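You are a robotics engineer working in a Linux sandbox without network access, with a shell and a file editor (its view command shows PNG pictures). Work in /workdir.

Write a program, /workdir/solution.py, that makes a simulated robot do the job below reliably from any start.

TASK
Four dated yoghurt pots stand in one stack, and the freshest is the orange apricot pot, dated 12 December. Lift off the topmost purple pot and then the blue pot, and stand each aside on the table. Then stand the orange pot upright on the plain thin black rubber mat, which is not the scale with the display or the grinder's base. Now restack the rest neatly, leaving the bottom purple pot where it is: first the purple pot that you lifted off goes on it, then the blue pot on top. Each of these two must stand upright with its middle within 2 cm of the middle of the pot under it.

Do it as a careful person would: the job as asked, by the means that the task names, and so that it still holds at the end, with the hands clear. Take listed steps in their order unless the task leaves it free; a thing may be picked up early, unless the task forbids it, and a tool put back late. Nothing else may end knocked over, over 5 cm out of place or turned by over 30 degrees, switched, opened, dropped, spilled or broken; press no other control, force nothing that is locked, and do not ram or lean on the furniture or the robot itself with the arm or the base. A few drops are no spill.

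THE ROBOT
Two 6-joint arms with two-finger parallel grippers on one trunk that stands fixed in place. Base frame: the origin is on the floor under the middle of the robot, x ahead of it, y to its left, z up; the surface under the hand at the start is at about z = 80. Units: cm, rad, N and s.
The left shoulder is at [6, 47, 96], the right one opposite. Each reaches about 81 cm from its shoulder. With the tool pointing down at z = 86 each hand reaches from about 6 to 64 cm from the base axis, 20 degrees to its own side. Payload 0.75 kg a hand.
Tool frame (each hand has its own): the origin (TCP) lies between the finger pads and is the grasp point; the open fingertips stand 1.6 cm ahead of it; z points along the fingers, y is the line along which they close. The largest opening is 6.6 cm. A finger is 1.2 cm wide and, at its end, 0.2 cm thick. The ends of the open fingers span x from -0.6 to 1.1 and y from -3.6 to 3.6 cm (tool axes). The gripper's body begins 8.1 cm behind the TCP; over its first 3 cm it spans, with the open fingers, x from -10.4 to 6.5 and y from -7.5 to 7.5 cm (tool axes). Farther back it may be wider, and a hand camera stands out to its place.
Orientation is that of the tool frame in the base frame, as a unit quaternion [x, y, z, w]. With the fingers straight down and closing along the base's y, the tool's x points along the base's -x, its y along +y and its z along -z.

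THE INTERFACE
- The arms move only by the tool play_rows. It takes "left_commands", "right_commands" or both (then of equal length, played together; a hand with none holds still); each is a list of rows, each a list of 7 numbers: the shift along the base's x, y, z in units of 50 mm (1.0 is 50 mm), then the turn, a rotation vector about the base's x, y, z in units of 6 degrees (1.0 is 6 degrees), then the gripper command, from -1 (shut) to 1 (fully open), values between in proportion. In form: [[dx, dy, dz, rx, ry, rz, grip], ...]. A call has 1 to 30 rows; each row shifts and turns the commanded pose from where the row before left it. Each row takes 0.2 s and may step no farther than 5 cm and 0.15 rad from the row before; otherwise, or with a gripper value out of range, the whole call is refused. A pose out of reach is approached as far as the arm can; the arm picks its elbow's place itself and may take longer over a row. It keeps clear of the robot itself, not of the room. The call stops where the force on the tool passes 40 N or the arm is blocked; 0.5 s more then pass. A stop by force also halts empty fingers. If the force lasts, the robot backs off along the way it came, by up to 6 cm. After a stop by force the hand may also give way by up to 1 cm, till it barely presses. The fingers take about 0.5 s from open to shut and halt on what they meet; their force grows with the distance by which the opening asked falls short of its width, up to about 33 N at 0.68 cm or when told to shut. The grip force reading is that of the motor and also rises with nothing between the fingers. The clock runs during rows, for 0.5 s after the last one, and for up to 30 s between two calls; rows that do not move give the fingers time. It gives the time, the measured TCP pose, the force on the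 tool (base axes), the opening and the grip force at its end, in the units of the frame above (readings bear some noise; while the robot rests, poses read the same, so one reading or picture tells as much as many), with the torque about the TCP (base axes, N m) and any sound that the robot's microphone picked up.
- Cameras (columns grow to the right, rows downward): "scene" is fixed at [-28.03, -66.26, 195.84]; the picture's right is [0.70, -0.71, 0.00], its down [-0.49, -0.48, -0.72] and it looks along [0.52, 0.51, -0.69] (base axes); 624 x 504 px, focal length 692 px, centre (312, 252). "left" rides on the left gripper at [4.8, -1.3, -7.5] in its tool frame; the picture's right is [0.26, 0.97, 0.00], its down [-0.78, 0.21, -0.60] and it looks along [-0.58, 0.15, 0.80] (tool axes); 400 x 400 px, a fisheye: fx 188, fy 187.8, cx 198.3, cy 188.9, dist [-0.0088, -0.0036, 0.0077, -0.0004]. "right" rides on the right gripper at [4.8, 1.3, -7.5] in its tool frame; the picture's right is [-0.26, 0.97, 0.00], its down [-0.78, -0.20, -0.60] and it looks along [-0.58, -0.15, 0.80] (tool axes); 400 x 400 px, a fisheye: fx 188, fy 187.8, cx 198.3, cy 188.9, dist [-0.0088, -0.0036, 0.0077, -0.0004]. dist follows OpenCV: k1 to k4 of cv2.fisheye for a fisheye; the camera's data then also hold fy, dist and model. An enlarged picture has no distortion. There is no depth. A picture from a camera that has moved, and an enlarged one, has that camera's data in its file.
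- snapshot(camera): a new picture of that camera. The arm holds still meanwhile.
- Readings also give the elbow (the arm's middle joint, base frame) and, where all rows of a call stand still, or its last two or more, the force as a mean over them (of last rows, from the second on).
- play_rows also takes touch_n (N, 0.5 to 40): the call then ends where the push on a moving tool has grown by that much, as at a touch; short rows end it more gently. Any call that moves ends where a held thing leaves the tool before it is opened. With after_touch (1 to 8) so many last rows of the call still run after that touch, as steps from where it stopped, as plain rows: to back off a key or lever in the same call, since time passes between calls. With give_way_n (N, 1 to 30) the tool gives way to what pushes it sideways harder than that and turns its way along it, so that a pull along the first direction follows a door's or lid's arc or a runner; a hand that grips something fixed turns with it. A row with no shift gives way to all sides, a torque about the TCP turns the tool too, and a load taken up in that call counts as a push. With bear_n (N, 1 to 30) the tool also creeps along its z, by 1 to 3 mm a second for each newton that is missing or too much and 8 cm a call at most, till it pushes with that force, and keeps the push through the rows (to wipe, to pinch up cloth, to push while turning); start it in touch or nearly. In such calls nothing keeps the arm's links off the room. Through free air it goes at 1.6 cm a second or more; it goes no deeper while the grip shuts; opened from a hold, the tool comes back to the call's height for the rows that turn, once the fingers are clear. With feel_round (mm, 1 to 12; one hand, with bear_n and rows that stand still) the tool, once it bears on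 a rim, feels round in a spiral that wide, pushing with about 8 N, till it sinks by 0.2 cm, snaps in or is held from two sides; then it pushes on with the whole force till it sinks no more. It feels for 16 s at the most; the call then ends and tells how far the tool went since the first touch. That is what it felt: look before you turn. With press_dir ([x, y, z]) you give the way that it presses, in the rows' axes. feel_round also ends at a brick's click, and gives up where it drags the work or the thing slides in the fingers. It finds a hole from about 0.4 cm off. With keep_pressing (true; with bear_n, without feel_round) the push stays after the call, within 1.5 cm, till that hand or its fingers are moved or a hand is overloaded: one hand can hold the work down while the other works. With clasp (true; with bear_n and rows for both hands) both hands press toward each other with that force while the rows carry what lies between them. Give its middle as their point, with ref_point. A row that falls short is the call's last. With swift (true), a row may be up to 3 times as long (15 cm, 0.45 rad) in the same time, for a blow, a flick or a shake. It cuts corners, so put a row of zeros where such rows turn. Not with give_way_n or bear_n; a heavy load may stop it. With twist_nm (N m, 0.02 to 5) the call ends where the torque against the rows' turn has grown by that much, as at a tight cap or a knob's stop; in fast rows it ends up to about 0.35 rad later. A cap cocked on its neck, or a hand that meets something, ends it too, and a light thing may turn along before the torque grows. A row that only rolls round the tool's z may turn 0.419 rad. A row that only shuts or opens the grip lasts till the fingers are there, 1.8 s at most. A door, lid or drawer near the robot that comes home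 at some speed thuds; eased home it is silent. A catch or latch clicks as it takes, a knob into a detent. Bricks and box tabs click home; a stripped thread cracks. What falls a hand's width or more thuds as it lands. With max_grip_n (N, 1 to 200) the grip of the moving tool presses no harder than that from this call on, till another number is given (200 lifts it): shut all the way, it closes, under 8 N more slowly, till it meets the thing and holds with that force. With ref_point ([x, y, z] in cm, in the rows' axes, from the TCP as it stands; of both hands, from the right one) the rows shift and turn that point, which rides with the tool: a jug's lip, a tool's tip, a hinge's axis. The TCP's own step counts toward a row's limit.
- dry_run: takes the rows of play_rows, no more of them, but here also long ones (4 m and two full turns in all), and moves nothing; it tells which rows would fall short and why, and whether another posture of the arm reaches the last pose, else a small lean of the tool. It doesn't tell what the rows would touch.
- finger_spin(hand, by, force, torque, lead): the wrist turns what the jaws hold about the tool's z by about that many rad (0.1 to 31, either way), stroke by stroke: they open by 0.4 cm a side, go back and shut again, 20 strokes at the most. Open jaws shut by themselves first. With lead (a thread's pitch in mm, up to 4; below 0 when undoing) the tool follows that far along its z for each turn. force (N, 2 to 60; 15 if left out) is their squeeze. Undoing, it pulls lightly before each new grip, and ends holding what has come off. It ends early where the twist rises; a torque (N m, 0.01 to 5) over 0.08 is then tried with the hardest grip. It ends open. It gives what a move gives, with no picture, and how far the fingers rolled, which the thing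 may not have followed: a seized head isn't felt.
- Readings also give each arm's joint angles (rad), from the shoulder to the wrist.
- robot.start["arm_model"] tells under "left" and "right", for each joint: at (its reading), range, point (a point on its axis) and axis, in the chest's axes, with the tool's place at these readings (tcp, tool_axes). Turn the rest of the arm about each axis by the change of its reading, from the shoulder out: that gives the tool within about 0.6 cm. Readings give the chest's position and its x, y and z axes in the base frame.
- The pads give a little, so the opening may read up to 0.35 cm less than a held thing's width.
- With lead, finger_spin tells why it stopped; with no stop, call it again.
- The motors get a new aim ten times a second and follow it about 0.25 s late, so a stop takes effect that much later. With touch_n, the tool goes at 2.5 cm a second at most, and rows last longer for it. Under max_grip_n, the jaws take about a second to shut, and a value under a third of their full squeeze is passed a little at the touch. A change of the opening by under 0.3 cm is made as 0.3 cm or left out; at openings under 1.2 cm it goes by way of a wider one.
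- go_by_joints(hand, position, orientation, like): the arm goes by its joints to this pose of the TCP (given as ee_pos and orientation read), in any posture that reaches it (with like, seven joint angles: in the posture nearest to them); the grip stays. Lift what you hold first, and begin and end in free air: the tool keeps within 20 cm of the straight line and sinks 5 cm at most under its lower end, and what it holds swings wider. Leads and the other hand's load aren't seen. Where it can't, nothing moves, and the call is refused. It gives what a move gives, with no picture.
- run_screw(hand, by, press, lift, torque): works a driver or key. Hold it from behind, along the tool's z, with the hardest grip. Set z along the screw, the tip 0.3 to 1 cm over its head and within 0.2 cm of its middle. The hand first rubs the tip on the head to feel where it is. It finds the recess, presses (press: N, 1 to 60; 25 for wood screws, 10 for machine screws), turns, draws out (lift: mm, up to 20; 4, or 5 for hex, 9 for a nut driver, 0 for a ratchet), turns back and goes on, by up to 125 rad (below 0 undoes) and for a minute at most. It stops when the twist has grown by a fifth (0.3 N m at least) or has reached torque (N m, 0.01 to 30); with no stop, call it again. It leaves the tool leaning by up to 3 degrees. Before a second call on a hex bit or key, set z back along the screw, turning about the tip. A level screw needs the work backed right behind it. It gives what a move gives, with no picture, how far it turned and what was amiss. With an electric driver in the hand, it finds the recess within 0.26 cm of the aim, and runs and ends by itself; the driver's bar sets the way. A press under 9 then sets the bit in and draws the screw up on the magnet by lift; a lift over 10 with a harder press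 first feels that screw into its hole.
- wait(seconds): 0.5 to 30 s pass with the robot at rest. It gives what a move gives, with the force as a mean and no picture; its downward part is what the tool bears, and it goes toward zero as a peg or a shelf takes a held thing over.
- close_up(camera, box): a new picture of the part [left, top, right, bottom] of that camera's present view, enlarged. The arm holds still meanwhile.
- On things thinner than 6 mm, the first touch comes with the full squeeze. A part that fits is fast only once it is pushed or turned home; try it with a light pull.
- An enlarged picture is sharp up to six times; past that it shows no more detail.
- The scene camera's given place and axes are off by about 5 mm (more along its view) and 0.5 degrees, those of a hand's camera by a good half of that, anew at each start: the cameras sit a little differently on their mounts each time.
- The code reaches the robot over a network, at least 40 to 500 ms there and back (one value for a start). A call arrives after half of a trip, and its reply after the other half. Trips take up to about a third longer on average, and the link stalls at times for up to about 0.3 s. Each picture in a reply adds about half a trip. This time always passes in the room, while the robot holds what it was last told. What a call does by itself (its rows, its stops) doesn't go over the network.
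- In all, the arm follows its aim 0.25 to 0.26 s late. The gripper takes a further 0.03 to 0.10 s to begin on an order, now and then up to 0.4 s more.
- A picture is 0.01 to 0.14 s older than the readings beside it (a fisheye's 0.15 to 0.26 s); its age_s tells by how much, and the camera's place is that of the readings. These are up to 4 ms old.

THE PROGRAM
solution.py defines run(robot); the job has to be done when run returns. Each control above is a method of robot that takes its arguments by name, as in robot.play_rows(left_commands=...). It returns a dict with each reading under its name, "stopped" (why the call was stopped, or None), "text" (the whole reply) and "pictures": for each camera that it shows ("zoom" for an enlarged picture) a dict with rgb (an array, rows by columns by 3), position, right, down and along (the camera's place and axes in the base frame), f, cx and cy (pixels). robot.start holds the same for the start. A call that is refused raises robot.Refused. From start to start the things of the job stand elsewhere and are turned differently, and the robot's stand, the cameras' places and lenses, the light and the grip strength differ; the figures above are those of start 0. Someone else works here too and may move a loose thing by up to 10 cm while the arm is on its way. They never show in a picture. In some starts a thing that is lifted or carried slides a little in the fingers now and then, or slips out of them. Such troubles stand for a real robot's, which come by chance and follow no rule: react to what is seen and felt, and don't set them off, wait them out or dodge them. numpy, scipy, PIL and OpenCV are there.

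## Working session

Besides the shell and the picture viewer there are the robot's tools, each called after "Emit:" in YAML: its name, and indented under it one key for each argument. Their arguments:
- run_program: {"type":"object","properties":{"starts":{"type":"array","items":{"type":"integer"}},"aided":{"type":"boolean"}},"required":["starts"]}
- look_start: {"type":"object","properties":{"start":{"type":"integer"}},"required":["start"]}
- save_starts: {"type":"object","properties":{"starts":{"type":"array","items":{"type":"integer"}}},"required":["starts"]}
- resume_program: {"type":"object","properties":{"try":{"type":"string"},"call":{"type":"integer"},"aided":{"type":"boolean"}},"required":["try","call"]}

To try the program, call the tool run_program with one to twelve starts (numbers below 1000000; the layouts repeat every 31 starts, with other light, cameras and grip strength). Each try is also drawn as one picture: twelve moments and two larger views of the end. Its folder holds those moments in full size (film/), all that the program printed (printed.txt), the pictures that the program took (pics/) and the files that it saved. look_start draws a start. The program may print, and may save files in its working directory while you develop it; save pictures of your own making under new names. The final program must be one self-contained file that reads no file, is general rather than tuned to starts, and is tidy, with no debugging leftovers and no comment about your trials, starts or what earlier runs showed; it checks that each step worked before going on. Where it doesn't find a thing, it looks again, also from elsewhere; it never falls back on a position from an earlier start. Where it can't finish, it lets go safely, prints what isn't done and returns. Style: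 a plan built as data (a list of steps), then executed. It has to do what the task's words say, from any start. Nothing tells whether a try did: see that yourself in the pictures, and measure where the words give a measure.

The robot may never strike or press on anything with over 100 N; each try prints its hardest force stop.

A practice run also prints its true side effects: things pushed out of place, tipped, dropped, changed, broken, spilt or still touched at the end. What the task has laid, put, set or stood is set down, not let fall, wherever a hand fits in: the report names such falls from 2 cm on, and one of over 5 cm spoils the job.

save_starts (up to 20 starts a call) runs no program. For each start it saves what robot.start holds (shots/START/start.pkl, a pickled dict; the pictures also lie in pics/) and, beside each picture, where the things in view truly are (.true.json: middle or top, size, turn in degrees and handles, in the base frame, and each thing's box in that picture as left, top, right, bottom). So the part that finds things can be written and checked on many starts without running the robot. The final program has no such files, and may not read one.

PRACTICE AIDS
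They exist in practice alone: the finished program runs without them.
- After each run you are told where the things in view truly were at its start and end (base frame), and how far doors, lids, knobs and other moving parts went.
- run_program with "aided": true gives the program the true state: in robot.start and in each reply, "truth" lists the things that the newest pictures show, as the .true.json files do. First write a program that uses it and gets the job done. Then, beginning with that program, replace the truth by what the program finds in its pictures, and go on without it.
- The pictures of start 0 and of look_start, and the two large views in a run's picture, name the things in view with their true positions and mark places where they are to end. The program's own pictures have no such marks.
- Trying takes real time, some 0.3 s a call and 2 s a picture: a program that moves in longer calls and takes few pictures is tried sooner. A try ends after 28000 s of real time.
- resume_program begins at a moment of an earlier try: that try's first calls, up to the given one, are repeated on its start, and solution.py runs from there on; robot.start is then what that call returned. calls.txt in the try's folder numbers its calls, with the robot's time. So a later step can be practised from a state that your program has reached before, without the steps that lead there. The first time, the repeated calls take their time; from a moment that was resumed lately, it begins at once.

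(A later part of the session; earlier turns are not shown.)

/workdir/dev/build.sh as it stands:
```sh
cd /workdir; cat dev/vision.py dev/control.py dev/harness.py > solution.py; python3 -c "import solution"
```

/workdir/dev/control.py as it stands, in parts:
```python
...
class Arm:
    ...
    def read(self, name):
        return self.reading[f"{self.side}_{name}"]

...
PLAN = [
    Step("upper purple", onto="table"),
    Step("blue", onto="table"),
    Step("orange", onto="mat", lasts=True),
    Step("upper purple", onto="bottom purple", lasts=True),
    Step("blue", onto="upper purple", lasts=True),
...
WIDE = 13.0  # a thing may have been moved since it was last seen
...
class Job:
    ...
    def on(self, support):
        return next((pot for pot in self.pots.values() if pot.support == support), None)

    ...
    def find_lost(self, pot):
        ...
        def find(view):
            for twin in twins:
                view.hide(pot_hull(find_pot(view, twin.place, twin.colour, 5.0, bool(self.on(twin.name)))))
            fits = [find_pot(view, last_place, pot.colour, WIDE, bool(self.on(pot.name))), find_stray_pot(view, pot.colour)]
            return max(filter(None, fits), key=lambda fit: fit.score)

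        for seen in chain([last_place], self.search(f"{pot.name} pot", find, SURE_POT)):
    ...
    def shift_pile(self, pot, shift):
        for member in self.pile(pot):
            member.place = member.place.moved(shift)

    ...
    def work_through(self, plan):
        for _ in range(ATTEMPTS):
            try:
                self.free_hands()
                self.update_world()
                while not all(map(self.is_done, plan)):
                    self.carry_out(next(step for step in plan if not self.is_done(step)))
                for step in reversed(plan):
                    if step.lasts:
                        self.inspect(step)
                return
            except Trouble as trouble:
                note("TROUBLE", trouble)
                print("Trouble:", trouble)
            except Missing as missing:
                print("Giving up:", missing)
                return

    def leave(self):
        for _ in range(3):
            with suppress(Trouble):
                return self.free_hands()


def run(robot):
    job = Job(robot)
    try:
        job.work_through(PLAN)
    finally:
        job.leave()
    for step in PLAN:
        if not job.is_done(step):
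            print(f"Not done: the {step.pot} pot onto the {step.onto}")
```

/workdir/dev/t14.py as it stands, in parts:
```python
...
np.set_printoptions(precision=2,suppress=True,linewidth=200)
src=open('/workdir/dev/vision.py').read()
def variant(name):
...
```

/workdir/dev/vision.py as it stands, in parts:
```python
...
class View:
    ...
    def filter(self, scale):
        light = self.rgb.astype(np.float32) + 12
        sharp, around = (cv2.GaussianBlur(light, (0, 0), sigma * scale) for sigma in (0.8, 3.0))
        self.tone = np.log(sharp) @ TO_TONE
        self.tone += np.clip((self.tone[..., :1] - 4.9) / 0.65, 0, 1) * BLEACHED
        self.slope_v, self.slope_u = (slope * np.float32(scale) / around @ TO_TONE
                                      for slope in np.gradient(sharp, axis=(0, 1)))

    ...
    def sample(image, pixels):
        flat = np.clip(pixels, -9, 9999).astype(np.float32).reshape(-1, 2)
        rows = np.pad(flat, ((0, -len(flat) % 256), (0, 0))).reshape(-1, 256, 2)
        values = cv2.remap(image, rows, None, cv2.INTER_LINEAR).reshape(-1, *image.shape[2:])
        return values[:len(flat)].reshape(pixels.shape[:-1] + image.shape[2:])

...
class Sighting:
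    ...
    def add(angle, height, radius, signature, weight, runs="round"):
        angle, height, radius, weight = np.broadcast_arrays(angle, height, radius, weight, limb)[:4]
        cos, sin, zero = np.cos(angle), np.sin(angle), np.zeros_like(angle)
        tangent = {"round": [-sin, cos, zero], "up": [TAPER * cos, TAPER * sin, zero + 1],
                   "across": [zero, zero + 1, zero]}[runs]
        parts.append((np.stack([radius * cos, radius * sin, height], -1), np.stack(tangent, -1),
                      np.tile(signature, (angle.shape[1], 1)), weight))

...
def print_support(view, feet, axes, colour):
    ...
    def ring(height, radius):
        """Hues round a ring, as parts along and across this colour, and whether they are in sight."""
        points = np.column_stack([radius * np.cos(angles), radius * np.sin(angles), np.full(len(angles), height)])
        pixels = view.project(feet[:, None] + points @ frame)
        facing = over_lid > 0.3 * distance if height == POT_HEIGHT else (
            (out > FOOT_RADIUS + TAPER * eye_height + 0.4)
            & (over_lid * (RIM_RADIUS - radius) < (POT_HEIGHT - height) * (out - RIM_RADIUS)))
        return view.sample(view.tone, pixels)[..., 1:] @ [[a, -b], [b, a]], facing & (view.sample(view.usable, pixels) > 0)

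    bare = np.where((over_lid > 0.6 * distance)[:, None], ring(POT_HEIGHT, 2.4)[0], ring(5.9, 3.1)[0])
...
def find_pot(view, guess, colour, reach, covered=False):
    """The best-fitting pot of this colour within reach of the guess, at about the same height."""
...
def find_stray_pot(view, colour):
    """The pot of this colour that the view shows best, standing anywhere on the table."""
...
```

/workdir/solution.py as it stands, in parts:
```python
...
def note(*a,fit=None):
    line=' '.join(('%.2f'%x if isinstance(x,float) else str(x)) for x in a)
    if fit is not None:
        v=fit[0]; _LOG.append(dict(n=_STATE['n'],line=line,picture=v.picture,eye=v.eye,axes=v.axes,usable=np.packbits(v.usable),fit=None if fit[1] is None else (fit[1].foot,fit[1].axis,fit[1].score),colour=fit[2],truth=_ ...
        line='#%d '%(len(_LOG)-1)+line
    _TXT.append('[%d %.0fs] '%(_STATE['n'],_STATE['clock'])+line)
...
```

```bash
cd /workdir && python3 - <<'E'
import re
p='dev/control.py'; s=open(p).read()
s=s.replace('''            fits = [find_pot(view, last_place, pot.colour, WIDE, bool(self.on(pot.name))), find_stray_pot(view, pot.colour)]
            return max(filter(None, fits), key=lambda fit: fit.score)
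''','''            nearby = find_pot(view, last_place, pot.colour, WIDE, bool(self.on(pot.name)))
            return max(filter(None, [nearby, find_stray_pot(view, pot.colour)]), key=lambda fit: fit.score)
''')
s=s.replace('''                print("Trouble:", trouble)
            except Missing as missing:
                print("Giving up:", missing)
                return
''','''                print("Trouble:", trouble)
''')
s=s.replace('''        job.work_through(PLAN)
    finally:
        job.leave()
''','''        job.work_through(PLAN)
    except Exception as error:  # whatever ends the job early, the hands must still let go
        note(_tb.format_exc())
        print("Giving up:", error)
    job.leave()
''')
open(p,'w').write(s)
p='dev/vision.py'; s=open(p).read()
s=s.replace('''        return view.sample(view.tone, pixels)[..., 1:] @ [[a, -b], [b, a]], facing & (view.sample(view.usable, pixels) > 0)
''','''        hues = view.sample(view.tone, pixels)[..., 1:] @ [[a, -b], [b, a]]
        return hues, facing & (view.sample(view.usable, pixels) > 0)
''')
open(p,'w').write(s)
E
cat > dev/final.sh <<'E'
cd /workdir; cat dev/vision.py dev/control.py | grep -vE '^\s*note\(' > solution.py; python3 -c "import solution"
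E
sh dev/final.sh; awk 'length>120{print FILENAME": "FNR": "length}' solution.py; python3 -m pyflakes solution.py 2>&1 | head; python3 - <<'E'
import re,ast
s=open('/workdir/solution.py').read()
t=ast.parse(s)
names=set()
for n in ast.walk(t):
    if isinstance(n,(ast.FunctionDef,ast.ClassDef)): names.add(n.name)
    if isinstance(n,ast.Name) and isinstance(n.ctx,ast.Store): names.add(n.id)
    if isinstance(n,ast.Attribute) and isinstance(n.ctx,ast.Store): names.add(n.attr)
    if isinstance(n,ast.alias): names.add(n.asname or n.name)
    if isinstance(n,ast.arg): names.add(n.arg)
for n in sorted(names):
    if len(re.findall(r'\b%s\b'%n,s))<2: print('unused',n)
E
```

```text
python3.13: No module named pyflakes
```

```bash
cd /workdir && cat > dev/exp_shift.py <<'E'

# dev experiment: spoil the program's own belief of where things stand
_rng=np.random.default_rng()
def _kick(size):
    a=_rng.uniform(0,2*np.pi); return size*np.array([np.cos(a),np.sin(a),0])
_seen=set()
_carry=Job.carry_out
def _carry_out(self,step):
    if step not in _seen and step is not PLAN[0]:
        _seen.add(step)
        size=_rng.choice([10,10,10,22])
        what=_rng.choice(['pot','goal'])
        k=_kick(size)
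        if what=='pot' or step.onto=='table': self.shift_pile(self.pots[step.pot],k)
        elif step.onto=='mat': self.mat.middle=self.mat.middle+k
        else: self.shift_pile(self.pots[step.onto],k)
        note('KICK',what,k)
    return _carry(self,step)
Job.carry_out=_carry_out
E
cat dev/vision.py dev/control.py dev/harness.py dev/exp_shift.py > solution.py; python3 -c "import solution"
```

```text
(no output)
```

Emit:
run_program:
  starts: [1,2,4,5,6,7,8,9]
  aided: true

```text
start 1: the program ran to its end; ended at 384 s after 268 calls; force stops 0; side effects: none; picture: runs/015_start1/film.png
truly, at the start (base frame, cm): yoghurt pot middle [44.0, 5.0, 103.5], turned -90.0 degrees; wooden table top [64.9, 30.0, 80.0], turned -90.0 degrees; yoghurt pot middle [44.0, 5.0, 96.8], turned -90.0 degrees; yoghurt pot middle [44.0, 5.0, 90.1], turned -90.0 degrees; tamping mat middle [46.9, -10.1, 80.3], turned 180.0 degrees; yoghurt pot middle [44.0, 5.0, 83.4], turned -90.0 degrees; basket box lid middle [59.0, 46.1, 86.4], turned to -0.0 degrees (shut 0.0, open 150.0); sponge middle [57.0, -52.0, 81.6]; basket box middle [59.4, 46.4, 83.2], turned 132.0 degrees
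truly, at the end (base frame, cm): yoghurt pot middle [43.9, 5.0, 90.1], turned -89.0 degrees; wooden table top [64.9, 30.0, 80.0], turned -90.0 degrees; yoghurt pot middle [44.1, 4.9, 96.8], turned -90.0 degrees; yoghurt pot middle [47.2, -10.3, 84.0], turned -102.0 degrees; tamping mat middle [46.9, -10.1, 80.3], turned 180.0 degrees; yoghurt pot middle [44.0, 5.0, 83.4], turned -90.0 degrees; basket box lid middle [59.0, 46.1, 86.4], turned to -0.0 degrees (shut 0.0, open 150.0); sponge middle [57.0, -52.0, 81.6]; basket box middle [59.4, 46.4, 83.2], turned 132.0 degrees
truly, parts that move: basket box lid turns from 0 (shut) to 150 (open) degrees: -0 at the start, -0 to -0 on the way, -0 at the end; tamper box lid turns from 0 (shut) to 150 (open) degrees: -0 at the start, -0 to -0 on the way, -0 at the end
Trouble: the bottom purple pot does not stand where it was

start 2: the program ran to its end; ended at 544 s after 358 calls; force stops 0; side effects: yoghurt cup tipped; picture: runs/015_start2/film.png
truly, at the start (base frame, cm): yoghurt pot middle [44.0, 5.0, 103.5], turned -90.0 degrees; wooden table top [64.9, 30.0, 80.0], turned -90.0 degrees; yoghurt pot middle [44.0, 5.0, 96.8], turned -90.0 degrees; yoghurt pot middle [44.0, 5.0, 90.1], turned -90.0 degrees; tamping mat middle [46.2, -11.4, 80.3], turned 13.0 degrees; yoghurt pot middle [44.0, 5.0, 83.4], turned -90.0 degrees; basket box lid middle [59.0, 46.1, 86.4], turned to -0.0 degrees (shut 0.0, open 150.0); sponge middle [57.0, -52.0, 81.6]; basket box middle [59.4, 46.4, 83.2], turned 132.0 degrees
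truly, at the end (base frame, cm): yoghurt pot middle [46.5, 21.4, 83.4], turned -74.0 degrees; wooden table top [64.9, 30.0, 80.0], turned -90.0 degrees; yoghurt pot middle [51.5, 35.1, 83.4], turned -56.0 degrees; yoghurt pot middle [28.1, -34.7, 82.9], turned -125.0 degrees; tamping mat middle [46.2, -11.4, 80.3], turned 13.0 degrees; yoghurt pot middle [44.0, 5.0, 83.4], turned -90.0 degrees; basket box lid middle [59.0, 46.1, 86.4], turned to -0.0 degrees (shut 0.0, open 150.0); sponge middle [57.0, -52.0, 81.6]; basket box middle [59.4, 46.4, 83.2], turned 132.0 degrees
truly, parts that move: basket box lid turns from 0 (shut) to 150 (open) degrees: -0 at the start, -0 to -0 on the way, -0 at the end; tamper box lid turns from 0 (shut) to 150 (open) degrees: -0 at the start, -0 to -0 on the way, -0 at the end; kitchen scale tare button slides from 0 (shut) to 2 (open) mm: -0 at the start, -0 to -0 on the way, -0 at the end
Trouble: the mat does not lie where it was
Trouble: something is in the right arm's way
Trouble: the orange pot does not stand where it was
Trouble: the orange pot does not stand where it was
Trouble: the orange pot does not stand where it was
Trouble: the orange pot does not stand where it was
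Trouble: the orange pot does not stand where it was
Trouble: the orange pot does not stand where it was
Trouble: the orange pot does not stand where it was
Trouble: the orange pot does not stand where it was
Trouble: the orange pot does not stand where it was
Trouble: the orange pot does not stand where it was
Trouble: the orange pot does not stand where it was
Trouble: the orange pot does not stand where it was
Not done: the orange pot onto the mat
Not done: the upper purple pot onto the bottom purple
Not done: the blue pot onto the upper purple

start 4: the program ran to its end; ended at 347 s after 213 calls; force stops 0; side effects: none; picture: runs/015_start4/film.png
truly, at the start (base frame, cm): yoghurt pot middle [44.0, 0.0, 103.5], turned -90.0 degrees; wooden table top [64.9, 25.0, 80.0], turned -90.0 degrees; yoghurt pot middle [44.0, 0.0, 96.8], turned -90.0 degrees; yoghurt pot middle [44.0, 0.0, 90.1], turned -90.0 degrees; tamping mat middle [44.3, -15.7, 80.3], turned 27.0 degrees; yoghurt pot middle [44.0, 0.0, 83.4], turned -90.0 degrees; basket box lid middle [59.0, 41.1, 86.4], turned to -0.0 degrees (shut 0.0, open 150.0); sponge middle [57.0, -57.0, 81.6]; espresso cup middle [52.5, 66.0, 82.8], turned 180.0 degrees; basket box middle [59.4, 41.4, 83.2], turned 132.0 degrees; kitchen scale middle [58.0, -41.0, 80.9], turned -90.0 degrees
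truly, at the end (base frame, cm): yoghurt pot middle [45.1, 18.2, 83.4], turned -75.0 degrees; wooden table top [64.9, 25.0, 80.0], turned -90.0 degrees; yoghurt pot middle [47.1, 33.2, 83.4], turned -57.0 degrees; yoghurt pot middle [44.0, 0.0, 90.1], turned -90.0 degrees; tamping mat middle [44.3, -15.7, 80.3], turned 27.0 degrees; yoghurt pot middle [44.0, 0.0, 83.4], turned -90.0 degrees; kitchen scale middle [58.0, -41.0, 80.9], turned -90.0 degrees; kitchen scale tare button middle [49.4, -46.5, 81.9], slid to -0.0 (shut 0.0, open 0.2); sponge middle [57.0, -57.0, 81.6]; basket box lid middle [59.0, 41.1, 86.4], turned to -0.0 degrees (shut 0.0, open 150.0); sugar bowl middle [74.0, -29.5, 82.0], turned -90.0 degrees; knock box middle [75.0, -56.5, 85.5], turned -80.0 degrees; hopper lid middle [96.0, -41.0, 110.1], turned -90.0 degrees; espresso cup middle [52.5, 66.0, 82.8], turned 180.0 degrees; basket box middle [59.4, 41.4, 83.2], turned 132.0 degrees
truly, parts that move: basket box lid turns from 0 (shut) to 150 (open) degrees: -0 at the start, -0 to -0 on the way, -0 at the end; tamper box lid turns from 0 (shut) to 150 (open) degrees: -0 at the start, -0 to -0 on the way, -0 at the end; kitchen scale tare button slides from 0 (shut) to 2 (open) mm: -0 at the start, -0 to -0 on the way, -0 at the end
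Trouble: the orange pot does not stand where it was
Trouble: the right arm was stopped: stopped in row 19 (right hand): the arm was blocked; the commanded pose is now the measured one
Trouble: the right arm does not reach its goal
Trouble: the right arm does not reach its goal
Trouble: the right arm does not reach its goal
Trouble: the right arm does not reach its goal
Trouble: the right arm does not reach its goal
Trouble: the right arm does not reach its goal
Trouble: the right arm does not reach its goal
Trouble: the right arm does not reach its goal
Trouble: the right arm does not reach its goal
Trouble: the right arm does not reach its goal
Trouble: the right arm does not reach its goal
Trouble: the right arm does not reach its goal
Not done: the orange pot onto the mat
Not done: the upper purple pot onto the bottom purple
Not done: the blue pot onto the upper purple

start 5: the program ran to its end; ended at 670 s after 437 calls; force stops 0; side effects: yoghurt cup is still touched; picture: runs/015_start5/film.png
truly, at the start (base frame, cm): yoghurt pot middle [44.0, 10.0, 103.5], turned -90.0 degrees; wooden table top [64.9, 35.0, 80.0], turned -90.0 degrees; yoghurt pot middle [44.0, 10.0, 96.8], turned -90.0 degrees; yoghurt pot middle [44.0, 10.0, 90.1], turned -90.0 degrees; tamping mat middle [47.6, -7.4, 80.3], turned -31.0 degrees; yoghurt pot middle [44.0, 10.0, 83.4], turned -90.0 degrees; basket box lid middle [59.0, 51.1, 86.4], turned to -0.0 degrees (shut 0.0, open 150.0); sponge middle [57.0, -47.0, 81.6]; basket box middle [59.4, 51.4, 83.2], turned 132.0 degrees
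truly, at the end (base frame, cm): yoghurt pot middle [49.6, 24.1, 83.4], turned -74.0 degrees; wooden table top [64.9, 35.0, 80.0], turned -90.0 degrees; yoghurt pot middle [48.3, 38.7, 83.4], turned -58.0 degrees; yoghurt pot middle [29.8, -46.5, 112.1], turned -151.0 degrees; tamping mat middle [47.6, -7.4, 80.3], turned -31.0 degrees; yoghurt pot middle [44.0, 10.0, 83.4], turned -90.0 degrees; basket box lid middle [59.0, 51.1, 86.4], turned to -0.0 degrees (shut 0.0, open 150.0); sponge middle [57.0, -47.0, 81.6]; basket box middle [59.4, 51.4, 83.2], turned 132.0 degrees
truly, parts that move: basket box lid turns from 0 (shut) to 150 (open) degrees: -0 at the start, -0 to -0 on the way, -0 at the end; tamper box lid turns from 0 (shut) to 150 (open) degrees: -0 at the start, -0 to -0 on the way, -0 at the end; kitchen scale tare button slides from 0 (shut) to 2 (open) mm: -0 at the start, -0 to -0 on the way, -0 at the end; grinder switch turns from 0 (shut) to 50 (open) degrees: -0 at the start, -0 to -0 on the way, -0 at the end
Trouble: the orange pot does not stand where it was
Trouble: the mat does not lie where it was
Trouble: the pot met nothing to stand on
Trouble: the pot met nothing to stand on
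Trouble: the pot met nothing to stand on
Trouble: the pot met nothing to stand on
Trouble: the pot met nothing to stand on
Trouble: the pot met nothing to stand on
Trouble: the pot met nothing to stand on
Trouble: the orange pot does not stand where it was
Giving up: the orange pot is nowhere to be seen
Not done: the orange pot onto the mat
Not done: the upper purple pot onto the bottom purple
Not done: the blue pot onto the upper purple

start 6: the program ran to its end; ended at 557 s after 490 calls; force stops 0; side effects: yoghurt cup is still touched; picture: runs/015_start6/film.png
truly, at the start (base frame, cm): yoghurt pot middle [44.0, 5.0, 103.5], turned -90.0 degrees; wooden table top [64.9, 30.0, 80.0], turned -90.0 degrees; yoghurt pot middle [44.0, 5.0, 96.8], turned -90.0 degrees; yoghurt pot middle [44.0, 5.0, 90.1], turned -90.0 degrees; tamping mat middle [47.9, -10.0, 80.3], turned 87.0 degrees; yoghurt pot middle [44.0, 5.0, 83.4], turned -90.0 degrees; basket box lid middle [59.0, 46.1, 86.4], turned to -0.0 degrees (shut 0.0, open 150.0); sponge middle [57.0, -52.0, 81.6]; basket box middle [59.4, 46.4, 83.2], turned 132.0 degrees
truly, at the end (base frame, cm): yoghurt pot middle [46.4, 21.1, 83.4], turned -75.0 degrees; wooden table top [64.9, 30.0, 80.0], turned -90.0 degrees; yoghurt pot middle [51.4, 34.7, 83.4], turned -57.0 degrees; yoghurt pot middle [25.2, -17.0, 87.4], turned -87.0 degrees; tamping mat middle [47.9, -10.0, 80.3], turned 87.0 degrees; yoghurt pot middle [44.0, 5.0, 83.4], turned -90.0 degrees; kitchen scale middle [58.0, -36.0, 80.9], turned -90.0 degrees; basket box lid middle [59.0, 46.1, 86.4], turned to -0.0 degrees (shut 0.0, open 150.0); basket box middle [59.4, 46.4, 83.2], turned 132.0 degrees
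truly, parts that move: basket box lid turns from 0 (shut) to 150 (open) degrees: -0 at the start, -0 to -0 on the way, -0 at the end; kitchen scale tare button slides from 0 (shut) to 2 (open) mm: -0 at the start, -0 to -0 on the way, -0 at the end; tamper box lid turns from 0 (shut) to 150 (open) degrees: -0 at the start, -0 to -0 on the way, -0 at the end
Trouble: the orange pot does not stand where it was
Trouble: the mat does not lie where it was
Trouble: the pot met nothing to stand on
Trouble: the pot met nothing to stand on
Trouble: the pot met nothing to stand on
Trouble: the pot met nothing to stand on
Trouble: the pot met nothing to stand on
Trouble: the pot met nothing to stand on
Trouble: the pot met nothing to stand on
Trouble: the pot met nothing to stand on
Trouble: the pot met nothing to stand on
Trouble: the pot met nothing to stand on
Trouble: the pot met nothing to stand on
Trouble: the pot met nothing to stand on
Not done: the orange pot onto the mat
Not done: the upper purple pot onto the bottom purple
Not done: the blue pot onto the upper purple

start 7: the program ran to its end; ended at 616 s after 339 calls; force stops 0; side effects: yoghurt cup tipped; picture: runs/015_start7/film.png
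truly, at the start (base frame, cm): yoghurt pot middle [44.0, 5.0, 103.5], turned -90.0 degrees; wooden table top [64.9, 30.0, 80.0], turned -90.0 degrees; yoghurt pot middle [44.0, 5.0, 96.8], turned -90.0 degrees; yoghurt pot middle [44.0, 5.0, 90.1], turned -90.0 degrees; tamping mat middle [43.5, -11.1, 80.3], turned -150.0 degrees; yoghurt pot middle [44.0, 5.0, 83.4], turned -90.0 degrees; basket box lid middle [59.0, 46.1, 86.4], turned to -0.0 degrees (shut 0.0, open 150.0); sponge middle [57.0, -52.0, 81.6]; basket box middle [59.4, 46.4, 83.2], turned 132.0 degrees
truly, at the end (base frame, cm): yoghurt pot middle [46.7, 22.1, 83.4], turned -73.0 degrees; wooden table top [64.9, 30.0, 80.0], turned -90.0 degrees; yoghurt pot middle [52.3, 35.6, 83.4], turned -55.0 degrees; yoghurt pot middle [34.5, -32.3, 82.9], turned -146.0 degrees; tamping mat middle [43.5, -11.1, 80.3], turned -150.0 degrees; yoghurt pot middle [44.0, 5.0, 83.4], turned -90.0 degrees; basket box lid middle [59.0, 46.1, 86.4], turned to -0.0 degrees (shut 0.0, open 150.0); sponge middle [57.0, -52.0, 81.6]; basket box middle [59.4, 46.4, 83.2], turned 132.0 degrees
truly, parts that move: basket box lid turns from 0 (shut) to 150 (open) degrees: -0 at the start, -0 to -0 on the way, -0 at the end; tamper box lid turns from 0 (shut) to 150 (open) degrees: -0 at the start, -0 to -0 on the way, -0 at the end; kitchen scale tare button slides from 0 (shut) to 2 (open) mm: -0 at the start, -0 to -0 on the way, -0 at the end; grinder switch turns from 0 (shut) to 50 (open) degrees: -0 at the start, -0 to -0 on the way, -0 at the end
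Trouble: the mat does not lie where it was
Trouble: something is in the right arm's way
Trouble: the orange pot does not stand where it was
Trouble: the orange pot does not stand where it was
Trouble: the orange pot does not stand where it was
Trouble: the orange pot does not stand where it was
Trouble: the orange pot does not stand where it was
Trouble: the orange pot does not stand where it was
Trouble: the orange pot does not stand where it was
Trouble: the orange pot does not stand where it was
Trouble: the orange pot does not stand where it was
Trouble: the orange pot does not stand where it was
Trouble: the orange pot does not stand where it was
Trouble: the orange pot does not stand where it was
Not done: the orange pot onto the mat
Not done: the upper purple pot onto the bottom purple
Not done: the blue pot onto the upper purple

start 8: the program ran to its end; ended at 351 s after 242 calls; force stops 0; side effects: none; picture: runs/015_start8/film.png
truly, at the start (base frame, cm): yoghurt pot middle [44.0, 5.0, 103.5], turned -90.0 degrees; wooden table top [64.9, 30.0, 80.0], turned -90.0 degrees; yoghurt pot middle [44.0, 5.0, 96.8], turned -90.0 degrees; yoghurt pot middle [44.0, 5.0, 90.1], turned -90.0 degrees; tamping mat middle [49.2, -14.3, 80.3], turned -80.0 degrees; yoghurt pot middle [44.0, 5.0, 83.4], turned -90.0 degrees; basket box lid middle [59.0, 46.1, 86.4], turned to -0.0 degrees (shut 0.0, open 150.0); sponge middle [57.0, -52.0, 81.6]; basket box middle [59.4, 46.4, 83.2], turned 132.0 degrees
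truly, at the end (base frame, cm): yoghurt pot middle [44.2, 5.0, 90.1], turned -90.0 degrees; wooden table top [64.9, 30.0, 80.0], turned -90.0 degrees; yoghurt pot middle [44.2, 4.9, 96.8], turned -89.0 degrees; yoghurt pot middle [49.9, -14.1, 84.0], turned -106.0 degrees; tamping mat middle [49.2, -14.3, 80.3], turned -80.0 degrees; yoghurt pot middle [44.0, 5.0, 83.4], turned -90.0 degrees; basket box lid middle [59.0, 46.1, 86.4], turned to -0.0 degrees (shut 0.0, open 150.0); sponge middle [57.0, -52.0, 81.6]; basket box middle [59.4, 46.4, 83.2], turned 132.0 degrees
truly, parts that move: basket box lid turns from 0 (shut) to 150 (open) degrees: -0 at the start, -0 to -0 on the way, -0 at the end; tamper box lid turns from 0 (shut) to 150 (open) degrees: -0 at the start, -0 to -0 on the way, -0 at the end; kitchen scale tare button slides from 0 (shut) to 2 (open) mm: -0 at the start, -0 to -0 on the way, -0 at the end; brew lever turns from 0 (shut) to 62 (open) degrees: -0 at the start, -0 to -0 on the way, -0 at the end
Trouble: the blue pot does not stand where it was

start 9: the program ran to its end; ended at 358 s after 276 calls; force stops 12, the hardest at 40 N; side effects: yoghurt cup is still touched; picture: runs/015_start9/film.png
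truly, at the start (base frame, cm): yoghurt pot middle [44.0, 5.0, 103.5], turned -90.0 degrees; wooden table top [64.9, 30.0, 80.0], turned -90.0 degrees; yoghurt pot middle [44.0, 5.0, 96.8], turned -90.0 degrees; yoghurt pot middle [44.0, 5.0, 90.1], turned -90.0 degrees; tamping mat middle [45.6, -14.6, 80.3], turned -79.0 degrees; yoghurt pot middle [44.0, 5.0, 83.4], turned -90.0 degrees; basket box lid middle [59.0, 46.1, 86.4], turned to -0.0 degrees (shut 0.0, open 150.0); sponge middle [57.0, -52.0, 81.6]; basket box middle [59.4, 46.4, 83.2], turned 132.0 degrees
truly, at the end (base frame, cm): yoghurt pot middle [46.7, 20.9, 83.4], turned -75.0 degrees; wooden table top [64.9, 30.0, 80.0], turned -90.0 degrees; yoghurt pot middle [50.9, 34.2, 83.4], turned -62.0 degrees; yoghurt pot middle [49.3, 1.6, 90.2], turned -101.0 degrees; tamping mat middle [45.7, -14.5, 80.3], turned -79.0 degrees; yoghurt pot middle [44.0, 5.0, 83.4], turned -90.0 degrees; tamper box lid middle [74.9, 6.2, 86.8], turned to -0.0 degrees (shut 0.0, open 150.0); tamper box middle [74.7, 6.5, 83.4], turned -146.0 degrees; teaspoon middle [71.5, -16.0, 80.7], turned -10.0 degrees; latte cup middle [75.6, 27.1, 83.9], turned -90.0 degrees; sugar bowl middle [74.0, -24.5, 82.0], turned -90.0 degrees; kitchen scale middle [58.0, -36.0, 80.9], turned -90.0 degrees; sponge middle [57.0, -52.0, 81.6]; shallow basket middle [90.3, -10.3, 81.1], turned -90.0 degrees; cotton cord middle [92.6, 1.1, 80.5]
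truly, parts that move: basket box lid turns from 0 (shut) to 150 (open) degrees: -0 at the start, -0 to -0 on the way, -0 at the end; tamper box lid turns from 0 (shut) to 150 (open) degrees: -0 at the start, -0 to -0 on the way, -0 at the end; kitchen scale tare button slides from 0 (shut) to 2 (open) mm: -0 at the start, -0 to -0 on the way, -0 at the end
force on the tool passed its limit at 40 N (the readings are from after the stop); the commanded pose is now the measured one
Trouble: the left arm was stopped: stopped in row 5 (left hand): the force on the tool passed its limit at 40 N (the readings are from after the stop); the commanded pose is now the measured one
Trouble: the left arm was stopped: stopped in row 5 (left hand): the force on the tool passed its limit at 40 N (the readings are from after the stop); the commanded pose is now the measured one
Trouble: the left arm was stopped: stopped in row 5 (left hand): the force on the tool passed its limit at 40 N (the readings are from after the stop); the commanded pose is now the measured one
Trouble: the left arm was stopped: stopped in row 4 (left hand): the force on the tool passed its limit at 40 N (the readings are from after the stop); the commanded pose is now the measured one
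Trouble: the left arm does not reach its goal
Trouble: the left arm was stopped: stopped in row 2 (left hand): the force on the tool passed its limit at 40 N (the readings are from after the stop); the commanded pose is now the measured one
Trouble: the left arm was stopped: stopped in row 2 (left hand): the force on the tool passed its limit at 40 N (the readings are from after the stop); the commanded pose is now the measured one
Trouble: the left arm was stopped: stopped in row 4 (left hand): the force on the tool passed its limit at 40 N (the readings are from after the stop); the commanded pose is now the measured one
Trouble: the left arm was stopped: stopped in row 5 (left hand): the force on the tool passed its limit at 40 N (the readings are from after the stop); the commanded pose is now the measured one
Trouble: the left arm was stopped: stopped in row 5 (left hand): the force on the tool passed its limit at 40 N (the readings are from after the stop); the commanded pose is now the measured one
Trouble: the left arm was stopped: stopped in row 5 (left hand): the force on the tool passed its limit at 40 N (the readings are from after the stop); the commanded pose is now the measured one
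Trouble: the left arm was stopped: stopped in row 1 (left hand): the force on the tool passed its limit at 40 N (the readings are from after the stop); the commanded pose is now the measured one
Trouble: the left arm does not reach its goal
Not done: the orange pot onto the mat
Not done: the upper purple pot onto the bottom purple
Not done: the blue pot onto the upper purple
```

```bash
cd /workdir && for s in 2 6; do echo == $s; awk '/STEP Step\(pot=.orange/{f=1} f' runs/015_start$s/notes.txt | grep -vE "truth|glide|miss|down" | cut -c1-210 | head -34; done; grep KICK runs/015_start*/notes.txt | cut -c1-100
```

```text
== 2
[95 113s] STEP Step(pot='orange', onto='mat', lasts=True)
[100 126s] #33 sight 13.00 orange d [ 0.6  -0.94 -1.44] at [44.52  3.85 85.16] lean [1.11 0.23] 0.58
[102 130s] #34 sight 6.60 orange d [ 0.42  0.03 -0.19] at [44.93  3.99 85.09] lean [2.55 0.13] 0.50
[105 134s] #35 sight 5.10 orange d [-0.31  0.43  0.36] at [44.75  4.48 85.65] lean [1.79 0.94] 0.67
[107 136s] #36 sight 3.60 orange d [-0.37  0.4  -0.12] at [44.42  4.98 85.68] lean [ 0.73 -0.29] 0.58
[110 139s] #37 sight 2.60 orange d [ 0.56 -0.38  0.01] at [45.01  4.54 85.7 ] lean [-0.11  1.03] 0.58
[112 141s] #38 sight 2.60 orange d [ 0.15 -0.04  0.02] at [45.16  4.52 85.73] lean [0.05 0.44] 0.59
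[114 144s] #39 sight 1.60 orange d [-0.15  0.14 -0.03] at [45.    4.68 85.71] lean [ 0.35 -0.04] 0.70
[115 146s] gap 5.56 9.80
[118 150s] #40 held [-0.48 -1.01 -0.8 ] lean [15.94 14.45] 0.45 gap 5.80
[121 155s] #41 held [-0.29 -0.38 -0.36] lean [10.58 10.67] 0.56 gap 5.80
[121 155s] #42 mat [45.6  -9.55 78.46] 0.00 was [ 37.51 -12.13  80.01]
[121 155s] TROUBLE the mat does not lie where it was
[122 155s] #43 held [0.01 0.   0.  ] lean [10.43 10.62] 0.56 gap 5.80
[124 160s] #44 held [-0.01 -0.   -0.  ] lean [13.45 10.56] 0.59 gap 5.80
[124 160s] #45 spot [ 43.02 -16.32  78.99] [ 47.52 -31.32  78.99]
[126 162s] #46 held [ 0.05 -0.02  0.09] lean [15.29  5.62] 0.61 gap 5.75
[126 162s] #47 spot [ 47.52 -31.32  78.99] [ 35.52 -22.32  78.99]
[128 165s] #48 held [0.13 0.09 0.05] lean [10.03  9.03] 0.63 gap 5.75
[128 165s] #49 spot [ 35.52 -22.32  78.99] [ 35.52 -31.32  78.99]
[131 169s] #50 held [ 0.   -0.01 -0.  ] lean [12.54  7.44] 0.59 gap 5.75
[141 178s] #51 held [-0.11 -0.05  0.07] lean [13.75  7.9 ] 0.58 gap 5.75
[143 181s] pivot [ 0.49 35.51 83.14  0.47 -0.  ] F [ 6.2  1.8 -8.4]
[144 181s] #52 held [0.08 0.07 0.34] lean [11.38  6.14] 0.60 gap 5.64
[145 184s] pivot [ 0.49 34.6  82.61  0.51 -0.  ] F [  7.3   6.  -15. ]
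[146 184s] #53 held [0.48 0.27 0.19] lean [-0.42  0.91] 0.47 gap 5.59
[151 190s] #54 sight 3.50 orange d [-0.14 -0.02  0.05] at [ 35.94 -30.97  78.98] lean [ 0.58 -0.47] 0.59
[153 195s] TEXT ["right hand out of reach, approached as far as the arm can: row 5 (row 5: the arm can't take that pose from this posture; short by 0.9 cm and 0.0 rad)"]
[157 201s] #55 search mat Mat(middle=array([ 47.52, -11.56,  79.99]), yaw=np.float64(0.21633136578567158), score=0.9836886525154114)
[157 201s] STEP Step(pot='orange', onto='mat', lasts=True)
[160 206s] #56 sight 13.00 orange d [-0.28  0.08  0.01] at [ 35.76 -30.95  78.98] lean [-1.    0.46] 0.64
[162 211s] #57 sight 6.60 orange d [ 0.61 -0.82  0.04] at [ 36.25 -31.75  79.02] lean [-0.96  0.84] 0.65
[164 215s] TROUBLE something is in the right arm's way
[168 224s] STEP Step(pot='orange', onto='mat', lasts=True)
== 6
[94 122s] STEP Step(pot='orange', onto='mat', lasts=True)
[99 135s] #32 sight 13.00 orange d [10.39 -1.43  1.19] at [33.29  3.76 87.32] lean [0.74 4.68] 0.23
[99 135s] TROUBLE the orange pot does not stand where it was
[103 149s] #33 sight 13.00 orange d [10.3  -1.44  1.25] at [33.14  3.74 87.38] lean [1.97 4.68] 0.28
[106 157s] #34 search orange pot Sighting(foot=array([49.32,  2.17, 82.34]), axis=array([-0.01, -0.04,  1.  ]), score=np.float64(0.5491368806733437))
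[109 165s] #35 sight 13.00 orange d [-5.13  2.86  3.92] at [44.14  4.92 86.25] lean [ 0.16 -0.25] 0.57
[111 168s] #36 sight 13.00 orange d [ 0.04 -0.05  0.1 ] at [44.23  4.86 86.33] lean [-0.99 -0.38] 0.58
[111 168s] STEP Step(pot='orange', onto='mat', lasts=True)
[113 170s] #37 sight 13.00 orange d [ 0.08  0.05 -0.01] at [44.22  4.85 86.2 ] lean [-0.6  -1.06] 0.56
[115 174s] #38 sight 6.60 orange d [ 0.11  0.19 -0.08] at [44.14  4.8  85.96] lean [1.03 0.74] 0.52
[117 176s] #39 sight 5.10 orange d [-0.12  0.24 -0.05] at [44.09  5.08 86.05] lean [0.59 1.1 ] 0.52
[119 179s] #40 sight 3.60 orange d [0.12 0.04 0.11] at [44.2   5.25 86.27] lean [ 0.88 -0.96] 0.57
[121 181s] #41 sight 2.60 orange d [-0.03  0.04  0.05] at [44.13  5.16 86.31] lean [1.03 1.67] 0.60
[123 184s] #42 sight 1.60 orange d [ 0.04 -0.16 -0.05] at [44.22  5.11 86.31] lean [ 0.29 -0.06] 0.66
[124 186s] gap 5.47 12.40
[127 189s] #43 held [-0.03  0.    0.07] lean [1.21 0.5 ] 0.52 gap 5.47
[129 193s] #44 held [0.28 0.21 0.32] lean [-3.57 -4.33] 0.52 gap 5.47
[129 193s] #45 mat [ 36.25 -14.32  85.55] 0.52 was [ 48.26 -10.1   79.49]
[129 193s] TROUBLE the mat does not lie where it was
[130 193s] #46 held [-0.    0.01  0.06] lean [-5.62 -5.1 ] 0.54 gap 5.47
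[132 198s] #47 held [ 0.   -0.03 -0.02] lean [ 0.64 -0.24] 0.50 gap 5.47
[132 198s] #48 spot [32.95 -6.54 86.31] [ 25.45 -17.04  86.31]
[134 200s] #49 held [ 0.01 -0.   -0.  ] lean [0.41 0.03] 0.51 gap 5.47
[134 200s] #50 spot [ 25.45 -17.04  86.31] [ 25.45 -20.04  86.31]
[136 203s] #51 held [-0.01  0.03  0.04] lean [-1.07 -1.29] 0.49 gap 5.47
[151 217s] TROUBLE the pot met nothing to stand on
[152 217s] #52 held [-0.   -0.02 -0.05] lean [0.92 1.04] 0.53 gap 5.47
[155 221s] #53 held [0.01 0.03 0.03] lean [ 0.15 -0.64] 0.53 gap 5.51
[155 221s] #54 spot [32.95 -6.54 86.31] [ 26.95 -14.04  86.31]
[157 223s] #55 held [-0.03 -0.03 -0.03] lean [0.64 0.08] 0.49 gap 5.51
[157 223s] #56 spot [ 26.95 -14.04  86.31] [ 17.95 -18.54  86.31]
[159 225s] #57 held [0.01 0.11 0.03] lean [0.08 0.32] 0.51 gap 5.51
[159 225s] #58 spot [ 17.95 -18.54  86.31] [ 25.45 -23.04  86.31]
[161 228s] #59 held [-0.03 -0.15 -0.04] lean [-0.5   0.11] 0.52 gap 5.51
runs/015_start1/notes.txt:[43 50s] KICK goal [-8.44  5.37  0.  ]
runs/015_start1/notes.txt:[86 106s] KICK goal [-9.76  2.2   0.  ]
runs/015_start1/notes.txt:[130 170s] KICK goal [ 3.09 -9.51  0.  ]
runs/015_start1/notes.txt:[216 303s] KICK pot [-8.65 -5.02  0.  ]
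runs/015_start2/notes.txt:[43 50s] KICK pot [-0.53  9.99  0.  ]
runs/015_start2/notes.txt:[95 113s] KICK goal [-9.98 -0.56  0.  ]
runs/015_start4/notes.txt:[43 60s] KICK pot [ 5.39 -8.42  0.  ]
runs/015_start4/notes.txt:[86 128s] KICK pot [14.27 16.74  0.  ]
runs/015_start5/notes.txt:[46 57s] KICK pot [-6.69 -7.43  0.  ]
runs/015_start5/notes.txt:[96 126s] KICK pot [ 0.62 21.99  0.  ]
runs/015_start6/notes.txt:[52 67s] KICK pot [-10.    -0.16   0.  ]
runs/015_start6/notes.txt:[94 122s] KICK pot [-22.   -0.3   0. ]
runs/015_start7/notes.txt:[43 58s] KICK pot [5.58 8.3  0.  ]
runs/015_start7/notes.txt:[84 119s] KICK goal [  8.53 -20.28   0.  ]
runs/015_start8/notes.txt:[43 50s] KICK pot [ 2.37 -9.72  0.  ]
runs/015_start8/notes.txt:[87 109s] KICK goal [-8.1   5.86  0.  ]
runs/015_start8/notes.txt:[135 178s] KICK pot [  0.13 -10.     0.  ]
runs/015_start8/notes.txt:[175 238s] KICK pot [ 7.07 20.83  0.  ]
runs/015_start9/notes.txt:[44 50s] KICK pot [-8.45  5.36  0.  ]
runs/015_start9/notes.txt:[86 105s] KICK pot [-3.73  9.28  0.  ]
```

```bash
cd /workdir && for s in 4; do echo == $s; awk '/STEP Step\(pot=.orange/{f=1} f' runs/015_start$s/notes.txt | grep -vE "truth|miss|down" | cut -c1-230 | head -32; done; for s in 9; do echo == $s; awk '/STEP Step\(pot=.orange/{f=1} f' runs/015_start$s/notes.txt | grep -vE "truth|miss|down" | cut -c1-200 | head -44; done
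```

```text
== 4
[86 128s] STEP Step(pot='orange', onto='mat', lasts=True)
[87 131s]   glide left to [-0.33 34.37 92.    0.59  0.  ] lead [ 0.56  2.69 -1.2   0.16] err [-0.22  0.16  0.13 -0.24  0.03]
[88 133s]   glide left to [ -0.52  49.2  101.61   0.84   0.  ] lead [-0.11 -0.72 -2.41  0.72] err [ 0.01 -0.25 -0.07 -0.06 -0.14]
[89 133s] #29 sight 13.00 orange d [ 1.88 -5.68  0.16] at [60.37 11.08 86.46] lean [-0.86  0.79] 0.23
[89 133s] TROUBLE the orange pot does not stand where it was
[90 140s]   glide left to [  0.    24.03 115.84   1.56   0.04] lead [ 0.09  2.34 -1.52  0.87] err [ 0.07  0.05  0.34 -0.8   0.01]
[92 145s]   glide left to [ -0.52  49.2  101.61   0.84   0.  ] lead [-0.21  0.31 -0.3  -0.44] err [ 0.05 -0.08 -0.75  0.88 -0.04]
[93 145s] #30 sight 13.00 orange d [ 4.09 -4.95 -0.38] at [62.36 11.88 85.93] lean [ 2.66 -0.38] 0.23
[94 151s]   glide left to [  0.    24.03 115.84   1.56   0.04] lead [ 0.47  2.26 -0.81  0.28] err [-0.09 -0.06  0.22 -0.11 -0.26]
[96 152s] #31 search orange pot Sighting(foot=array([50.58,  0.12, 81.9 ]), axis=array([0.01, 0.04, 1.  ]), score=np.float64(0.5986348969714496))
[97 159s]   glide right to [  0.81  53.68 100.     0.84   0.  ] lead [ 0.06  0.47 -1.79  0.09] err [-0.12 -0.43 -0.9   1.24 -0.  ]
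[98 160s]   glide right to [ 0.81 53.68 97.2   0.84  0.  ] lead [ 0.4   0.66  0.66 -0.99] err [-0.1   0.49  0.76 -0.67  0.04]
[99 160s] #32 sight 13.00 orange d [-2.92 10.69 -1.98] at [47.65 11.   79.91] lean [ 0.51 -1.17] 0.36
[100 163s]   glide right to [  0.81  54.16 100.     0.83   0.  ] lead [ 0.21  3.11 -2.29  0.8 ] err [ 0.02 -0.4  -2.23  1.97 -0.15]
[101 164s]   glide right to [  0.81  54.16 100.     0.83   0.  ] lead [ 0.    3.69 -2.33  0.74] err [ 0.11  0.   -0.34  0.39  0.04]
[102 170s]   glide right to [  0.    24.03 115.8    1.58   0.  ] lead [ 0.09  2.22 -1.14  0.48] err [-0.02 -0.23  0.69 -1.37 -0.07]
[104 175s]   glide left to [ -0.85  32.   116.     1.     0.  ] lead [-0.35  2.67  0.25 -0.55] err [ 0.04  0.12  0.07 -0.01  0.14]
[105 175s] #33 search orange pot Sighting(foot=array([48.56, -5.37, 81.56]), axis=array([-0.09,  0.1 ,  0.99]), score=np.float64(0.4977007804851587))
[106 180s]   glide left to [  0.    24.03 115.84   1.56   0.04] lead [-0.16 -0.21 -1.    0.16] err [ 0.15 -0.15  0.07 -0.11  0.43]
[108 186s]   glide right to [  0.78  48.27 100.     0.84   0.  ] lead [ 0.17  0.12 -0.22 -1.46] err [ 0.11 -0.32 -0.17  0.46  0.16]
[109 187s]   glide right to [ 0.78 48.27 96.83  0.84  0.  ] lead [-0.32  0.4   1.39 -2.52] err [ 0.19  0.3   0.37 -0.16  0.21]
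[110 187s] #34 sight 13.00 orange d [-3.31  8.7   0.62] at [44.92  3.62 82.15] lean [0.34 1.06] 0.20
[111 190s]   glide right to [  0.79  48.57 100.     0.83   0.  ] lead [-0.23  3.65 -1.31 -0.32] err [-0.04 -0.11 -0.87  1.37 -0.1 ]
[112 195s]   glide right to [  0.    24.03 115.8    1.58   0.  ] lead [-0.15  1.95 -0.53 -0.21] err [-0.04 -0.24  0.63 -1.48 -0.23]
[114 199s]   glide left to [ -0.35  32.   116.     1.     0.  ] lead [-0.51  2.55 -0.05 -0.85] err [ 0.05 -0.1  -0.11  0.27  0.03]
[115 199s] #35 search orange pot Sighting(foot=array([68.17,  8.38, 80.75]), axis=array([-0.1 ,  0.01,  0.99]), score=np.float64(0.46881543228904143))
[116 204s]   glide left to [  0.    24.03 115.84   1.56   0.04] lead [ 0.17 -0.15 -1.69  0.9 ] err [-0.08  0.09 -0.21  0.   -0.35]
[118 211s]   glide right to [  0.73  71.74 100.     0.84   0.  ] lead [ 0.24  1.47 -2.66 -0.2 ] err [-0.05 -0.47 -1.58  0.5   0.18]
[119 212s]   glide right to [  0.73  71.74 100.     0.84   0.  ] lead [ 0.15  5.5   1.06 -1.04] err [ 0.06 -0.51 -1.31  0.38  0.13]
[120 213s]   glide right to [  0.73  71.74 100.     0.84   0.  ] lead [ 0.01  3.63 -3.57  1.85] err [ 0.1  -0.63 -0.46 -0.07  0.15]
[121 215s]   glide right to [ 0.73 71.74 96.03  0.84  0.  ] lead [-0.22  4.24  0.3  -0.95] err [ 0.05 -0.24 -1.    1.39  0.04]
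[122 215s] #36 sight 13.00 orange d [ 6.94 -4.97  0.19] at [74.59  3.44 80.93] lean [3.2  0.06] 0.26
== 9
[86 105s] STEP Step(pot='orange', onto='mat', lasts=True)
[87 107s]   glide left to [-0.26 37.34 92.    0.59 -0.01] lead [-0.03  2.75 -1.29  0.22] err [-0.09  0.06  0.17  0.07  0.23]
[88 110s]   glide left to [ -0.76  36.16 102.42   0.84   0.  ] lead [-0.4   2.09 -1.87  0.25] err [ 0.05 -0.17 -0.   -0.06  0.1 ]
[89 110s] #29 sight 13.00 orange d [ 2.55 -9.19  0.25] at [43.05  5.28 87.37] lean [ 0.57 -0.42] 0.60
[90 113s]   glide left to [ -0.84  44.63 102.83   0.84   0.  ] lead [-0.24 -0.19 -2.17  1.05] err [-0.07 -0.02  0.2  -0.5  -0.37]
[91 113s] #30 sight 13.00 orange d [ 0.72 -0.75 -0.4 ] at [43.89  4.4  87.13] lean [-0.35  0.52] 0.66
[92 116s]   glide left to [-0.84 46.58 96.34  0.59  0.  ] lead [ 0.33  0.02 -0.61  0.07] err [ 0.02 -0.01 -0.08 -0.28  0.08]
[93 116s] #31 sight 6.60 orange d [ 0.53  0.71 -0.14] at [44.37  5.16 86.91] lean [-0.59  0.81] 0.53
[94 119s]   glide left to [-0.83 49.34 91.29  0.59  0.  ] lead [ 0.22  0.22 -1.78 -0.53] err [ 0.06  0.05 -0.06  0.24  0.23]
[95 119s] #32 sight 5.10 orange d [ 0.24  0.11 -0.03] at [44.5   5.4  86.76] lean [ 0.47 -0.5 ] 0.57
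[96 121s]   glide left to [-0.82 52.43 90.41  0.59  0.  ] lead [ 0.25  0.27 -2.17  1.37] err [-0.02 -0.09 -0.11  0.06 -0.23]
[97 121s] #33 sight 3.60 orange d [-0.01 -0.19  0.16] at [44.49  5.21 86.97] lean [ 0.68 -0.5 ] 0.58
[98 124s]   glide left to [-0.83 54.56 90.47  0.59  0.  ] lead [-0.12  0.39 -2.12  1.29] err [-0.06  0.   -0.06  0.08  0.02]
[99 124s] #34 sight 2.60 orange d [ 0.02 -0.11  0.1 ] at [44.51  5.06 87.11] lean [ 0.47 -0.01] 0.58
[100 126s]   glide left to [-0.83 56.66 90.42  0.59  0.  ] lead [-0.07  0.4  -2.09  1.01] err [-0.03 -0.02 -0.04  0.15  0.09]
[101 126s] #35 sight 1.60 orange d [-0.22  0.09 -0.1 ] at [44.27  5.12 87.03] lean [0.81 0.56] 0.67
[102 129s] gap 5.54 9.80
[103 131s]   glide left to [-0.83 56.73 93.8   0.6   0.01] lead [-0.13  4.74 -2.03  0.28] err [ 0.04 -0.14 -1.34  1.44  0.04]
[104 132s]   glide left to [-0.83 56.73 93.8   0.6   0.01] lead [-0.23  4.43 -2.07 -0.2 ] err [ 0.05 -0.06  0.08  0.12 -0.12]
[105 132s] #36 held [0.03 0.14 0.06] lean [0.03 1.09] 0.52 gap 5.54
[106 135s]   glide left to [-0.99 59.48 95.19  0.61  0.  ] lead [-0.3   0.77 -2.28  0.53] err [-0.08 -0.04 -0.26  0.18 -0.18]
[107 135s] #37 held [ 0.01 -0.   -0.04] lean [ 2.16 -0.45] 0.52 gap 5.54
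[107 135s] #38 mat [ 45.99 -14.84  80.75] 0.86 was [ 46.09 -14.49  79.81]
[108 139s]   glide left to [-1.04 77.39 93.48  0.59  0.  ] lead [-0.35 -5.29 -6.    6.  ] err [ 0.04 -0.94 -0.47  0.47  0.08]
[109 140s] TEXT ['left hand out of reach, approached as far as the arm can: row 4 (row 4: joint 2 at its end (1 is at the shoulder); short by 1.5 cm and 0.0 rad)']
[110 141s] TEXT ['left hand out of reach, approached as far as the arm can: row 2 (row 2: joint 2 at its end (1 is at the shoulder); short by 0.8 cm and 0.017 rad)']
[111 142s] STOPPED stopped in row 1 (left hand): the force on the tool passed its limit at 40 N (the readings are from after the stop); the commanded pose is now the measured one
[111 142s] TEXT ['stops so far: 1, the hardest at 40 N', 'stopped in row 1 (left hand): the force on the tool passed its limit at 40 N (the readings are from after the stop); the commanded pose is now
[111 142s] TROUBLE the left arm was stopped: stopped in row 1 (left hand): the force on the tool passed its limit at 40 N (the readings are from after the stop); the commanded pose is now the measured
[112 142s] #39 held [ 0.02 -0.03 -0.03] lean [1.98 0.18] 0.54 gap 5.54
[113 144s] TEXT ['stops so far: 1, the hardest at 40 N']
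[113 144s]   glide left to [-1.04 76.77 92.    0.59 -0.  ] lead [-0.   -0.8   5.83 -3.18] err [ 0.    0.17  2.81 -1.97 -0.03]
[114 146s] TEXT ['stops so far: 1, the hardest at 40 N']
[114 146s]   glide left to [-1.04 76.77 92.    0.59 -0.  ] lead [-0.   -0.23  2.95 -1.49] err [ 0.   -0.14 -1.5   1.   -0.07]
[115 146s] TEXT ['stops so far: 1, the hardest at 40 N']
[115 146s]   glide left to [-1.04 76.77 92.    0.59 -0.  ] lead [-0.03  0.4   3.68 -2.2 ] err [ 0.02 -0.17 -1.76  1.35  0.01]
[116 147s] TEXT ['stops so far: 1, the hardest at 40 N']
[116 147s]   glide left to [-1.04 76.77 92.    0.59 -0.  ] lead [-0.07 -0.05  6.   -4.97] err [ 0.03  0.12  2.05 -1.32  0.09]
[117 148s] TEXT ['stops so far: 1, the hardest at 40 N']
[117 148s]   glide left to [-1.04 76.77 92.    0.59 -0.  ] lead [-0.11 -1.82  4.42 -2.38] err [ 0.03  0.09  1.76 -1.23  0.07]
[118 149s] TEXT ['stops so far: 1, the hardest at 40 N']
[118 149s]   glide left to [-1.04 76.77 92.    0.59 -0.  ] lead [-0.14 -0.96  1.53 -0.52] err [ 0.02 -0.14 -1.7   1.08  0.07]
[119 150s] STOPPED stopped in row 5 (left hand): the force on the tool passed its limit at 40 N (the readings are from after the stop); the commanded pose is now the measured one
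[119 150s] TEXT ['stops so far: 2, the hardest at 40 N', 'stopped in row 5 (left hand): the force on the tool passed its limit at 40 N (the readings are from after the stop); the commanded pose is now
```

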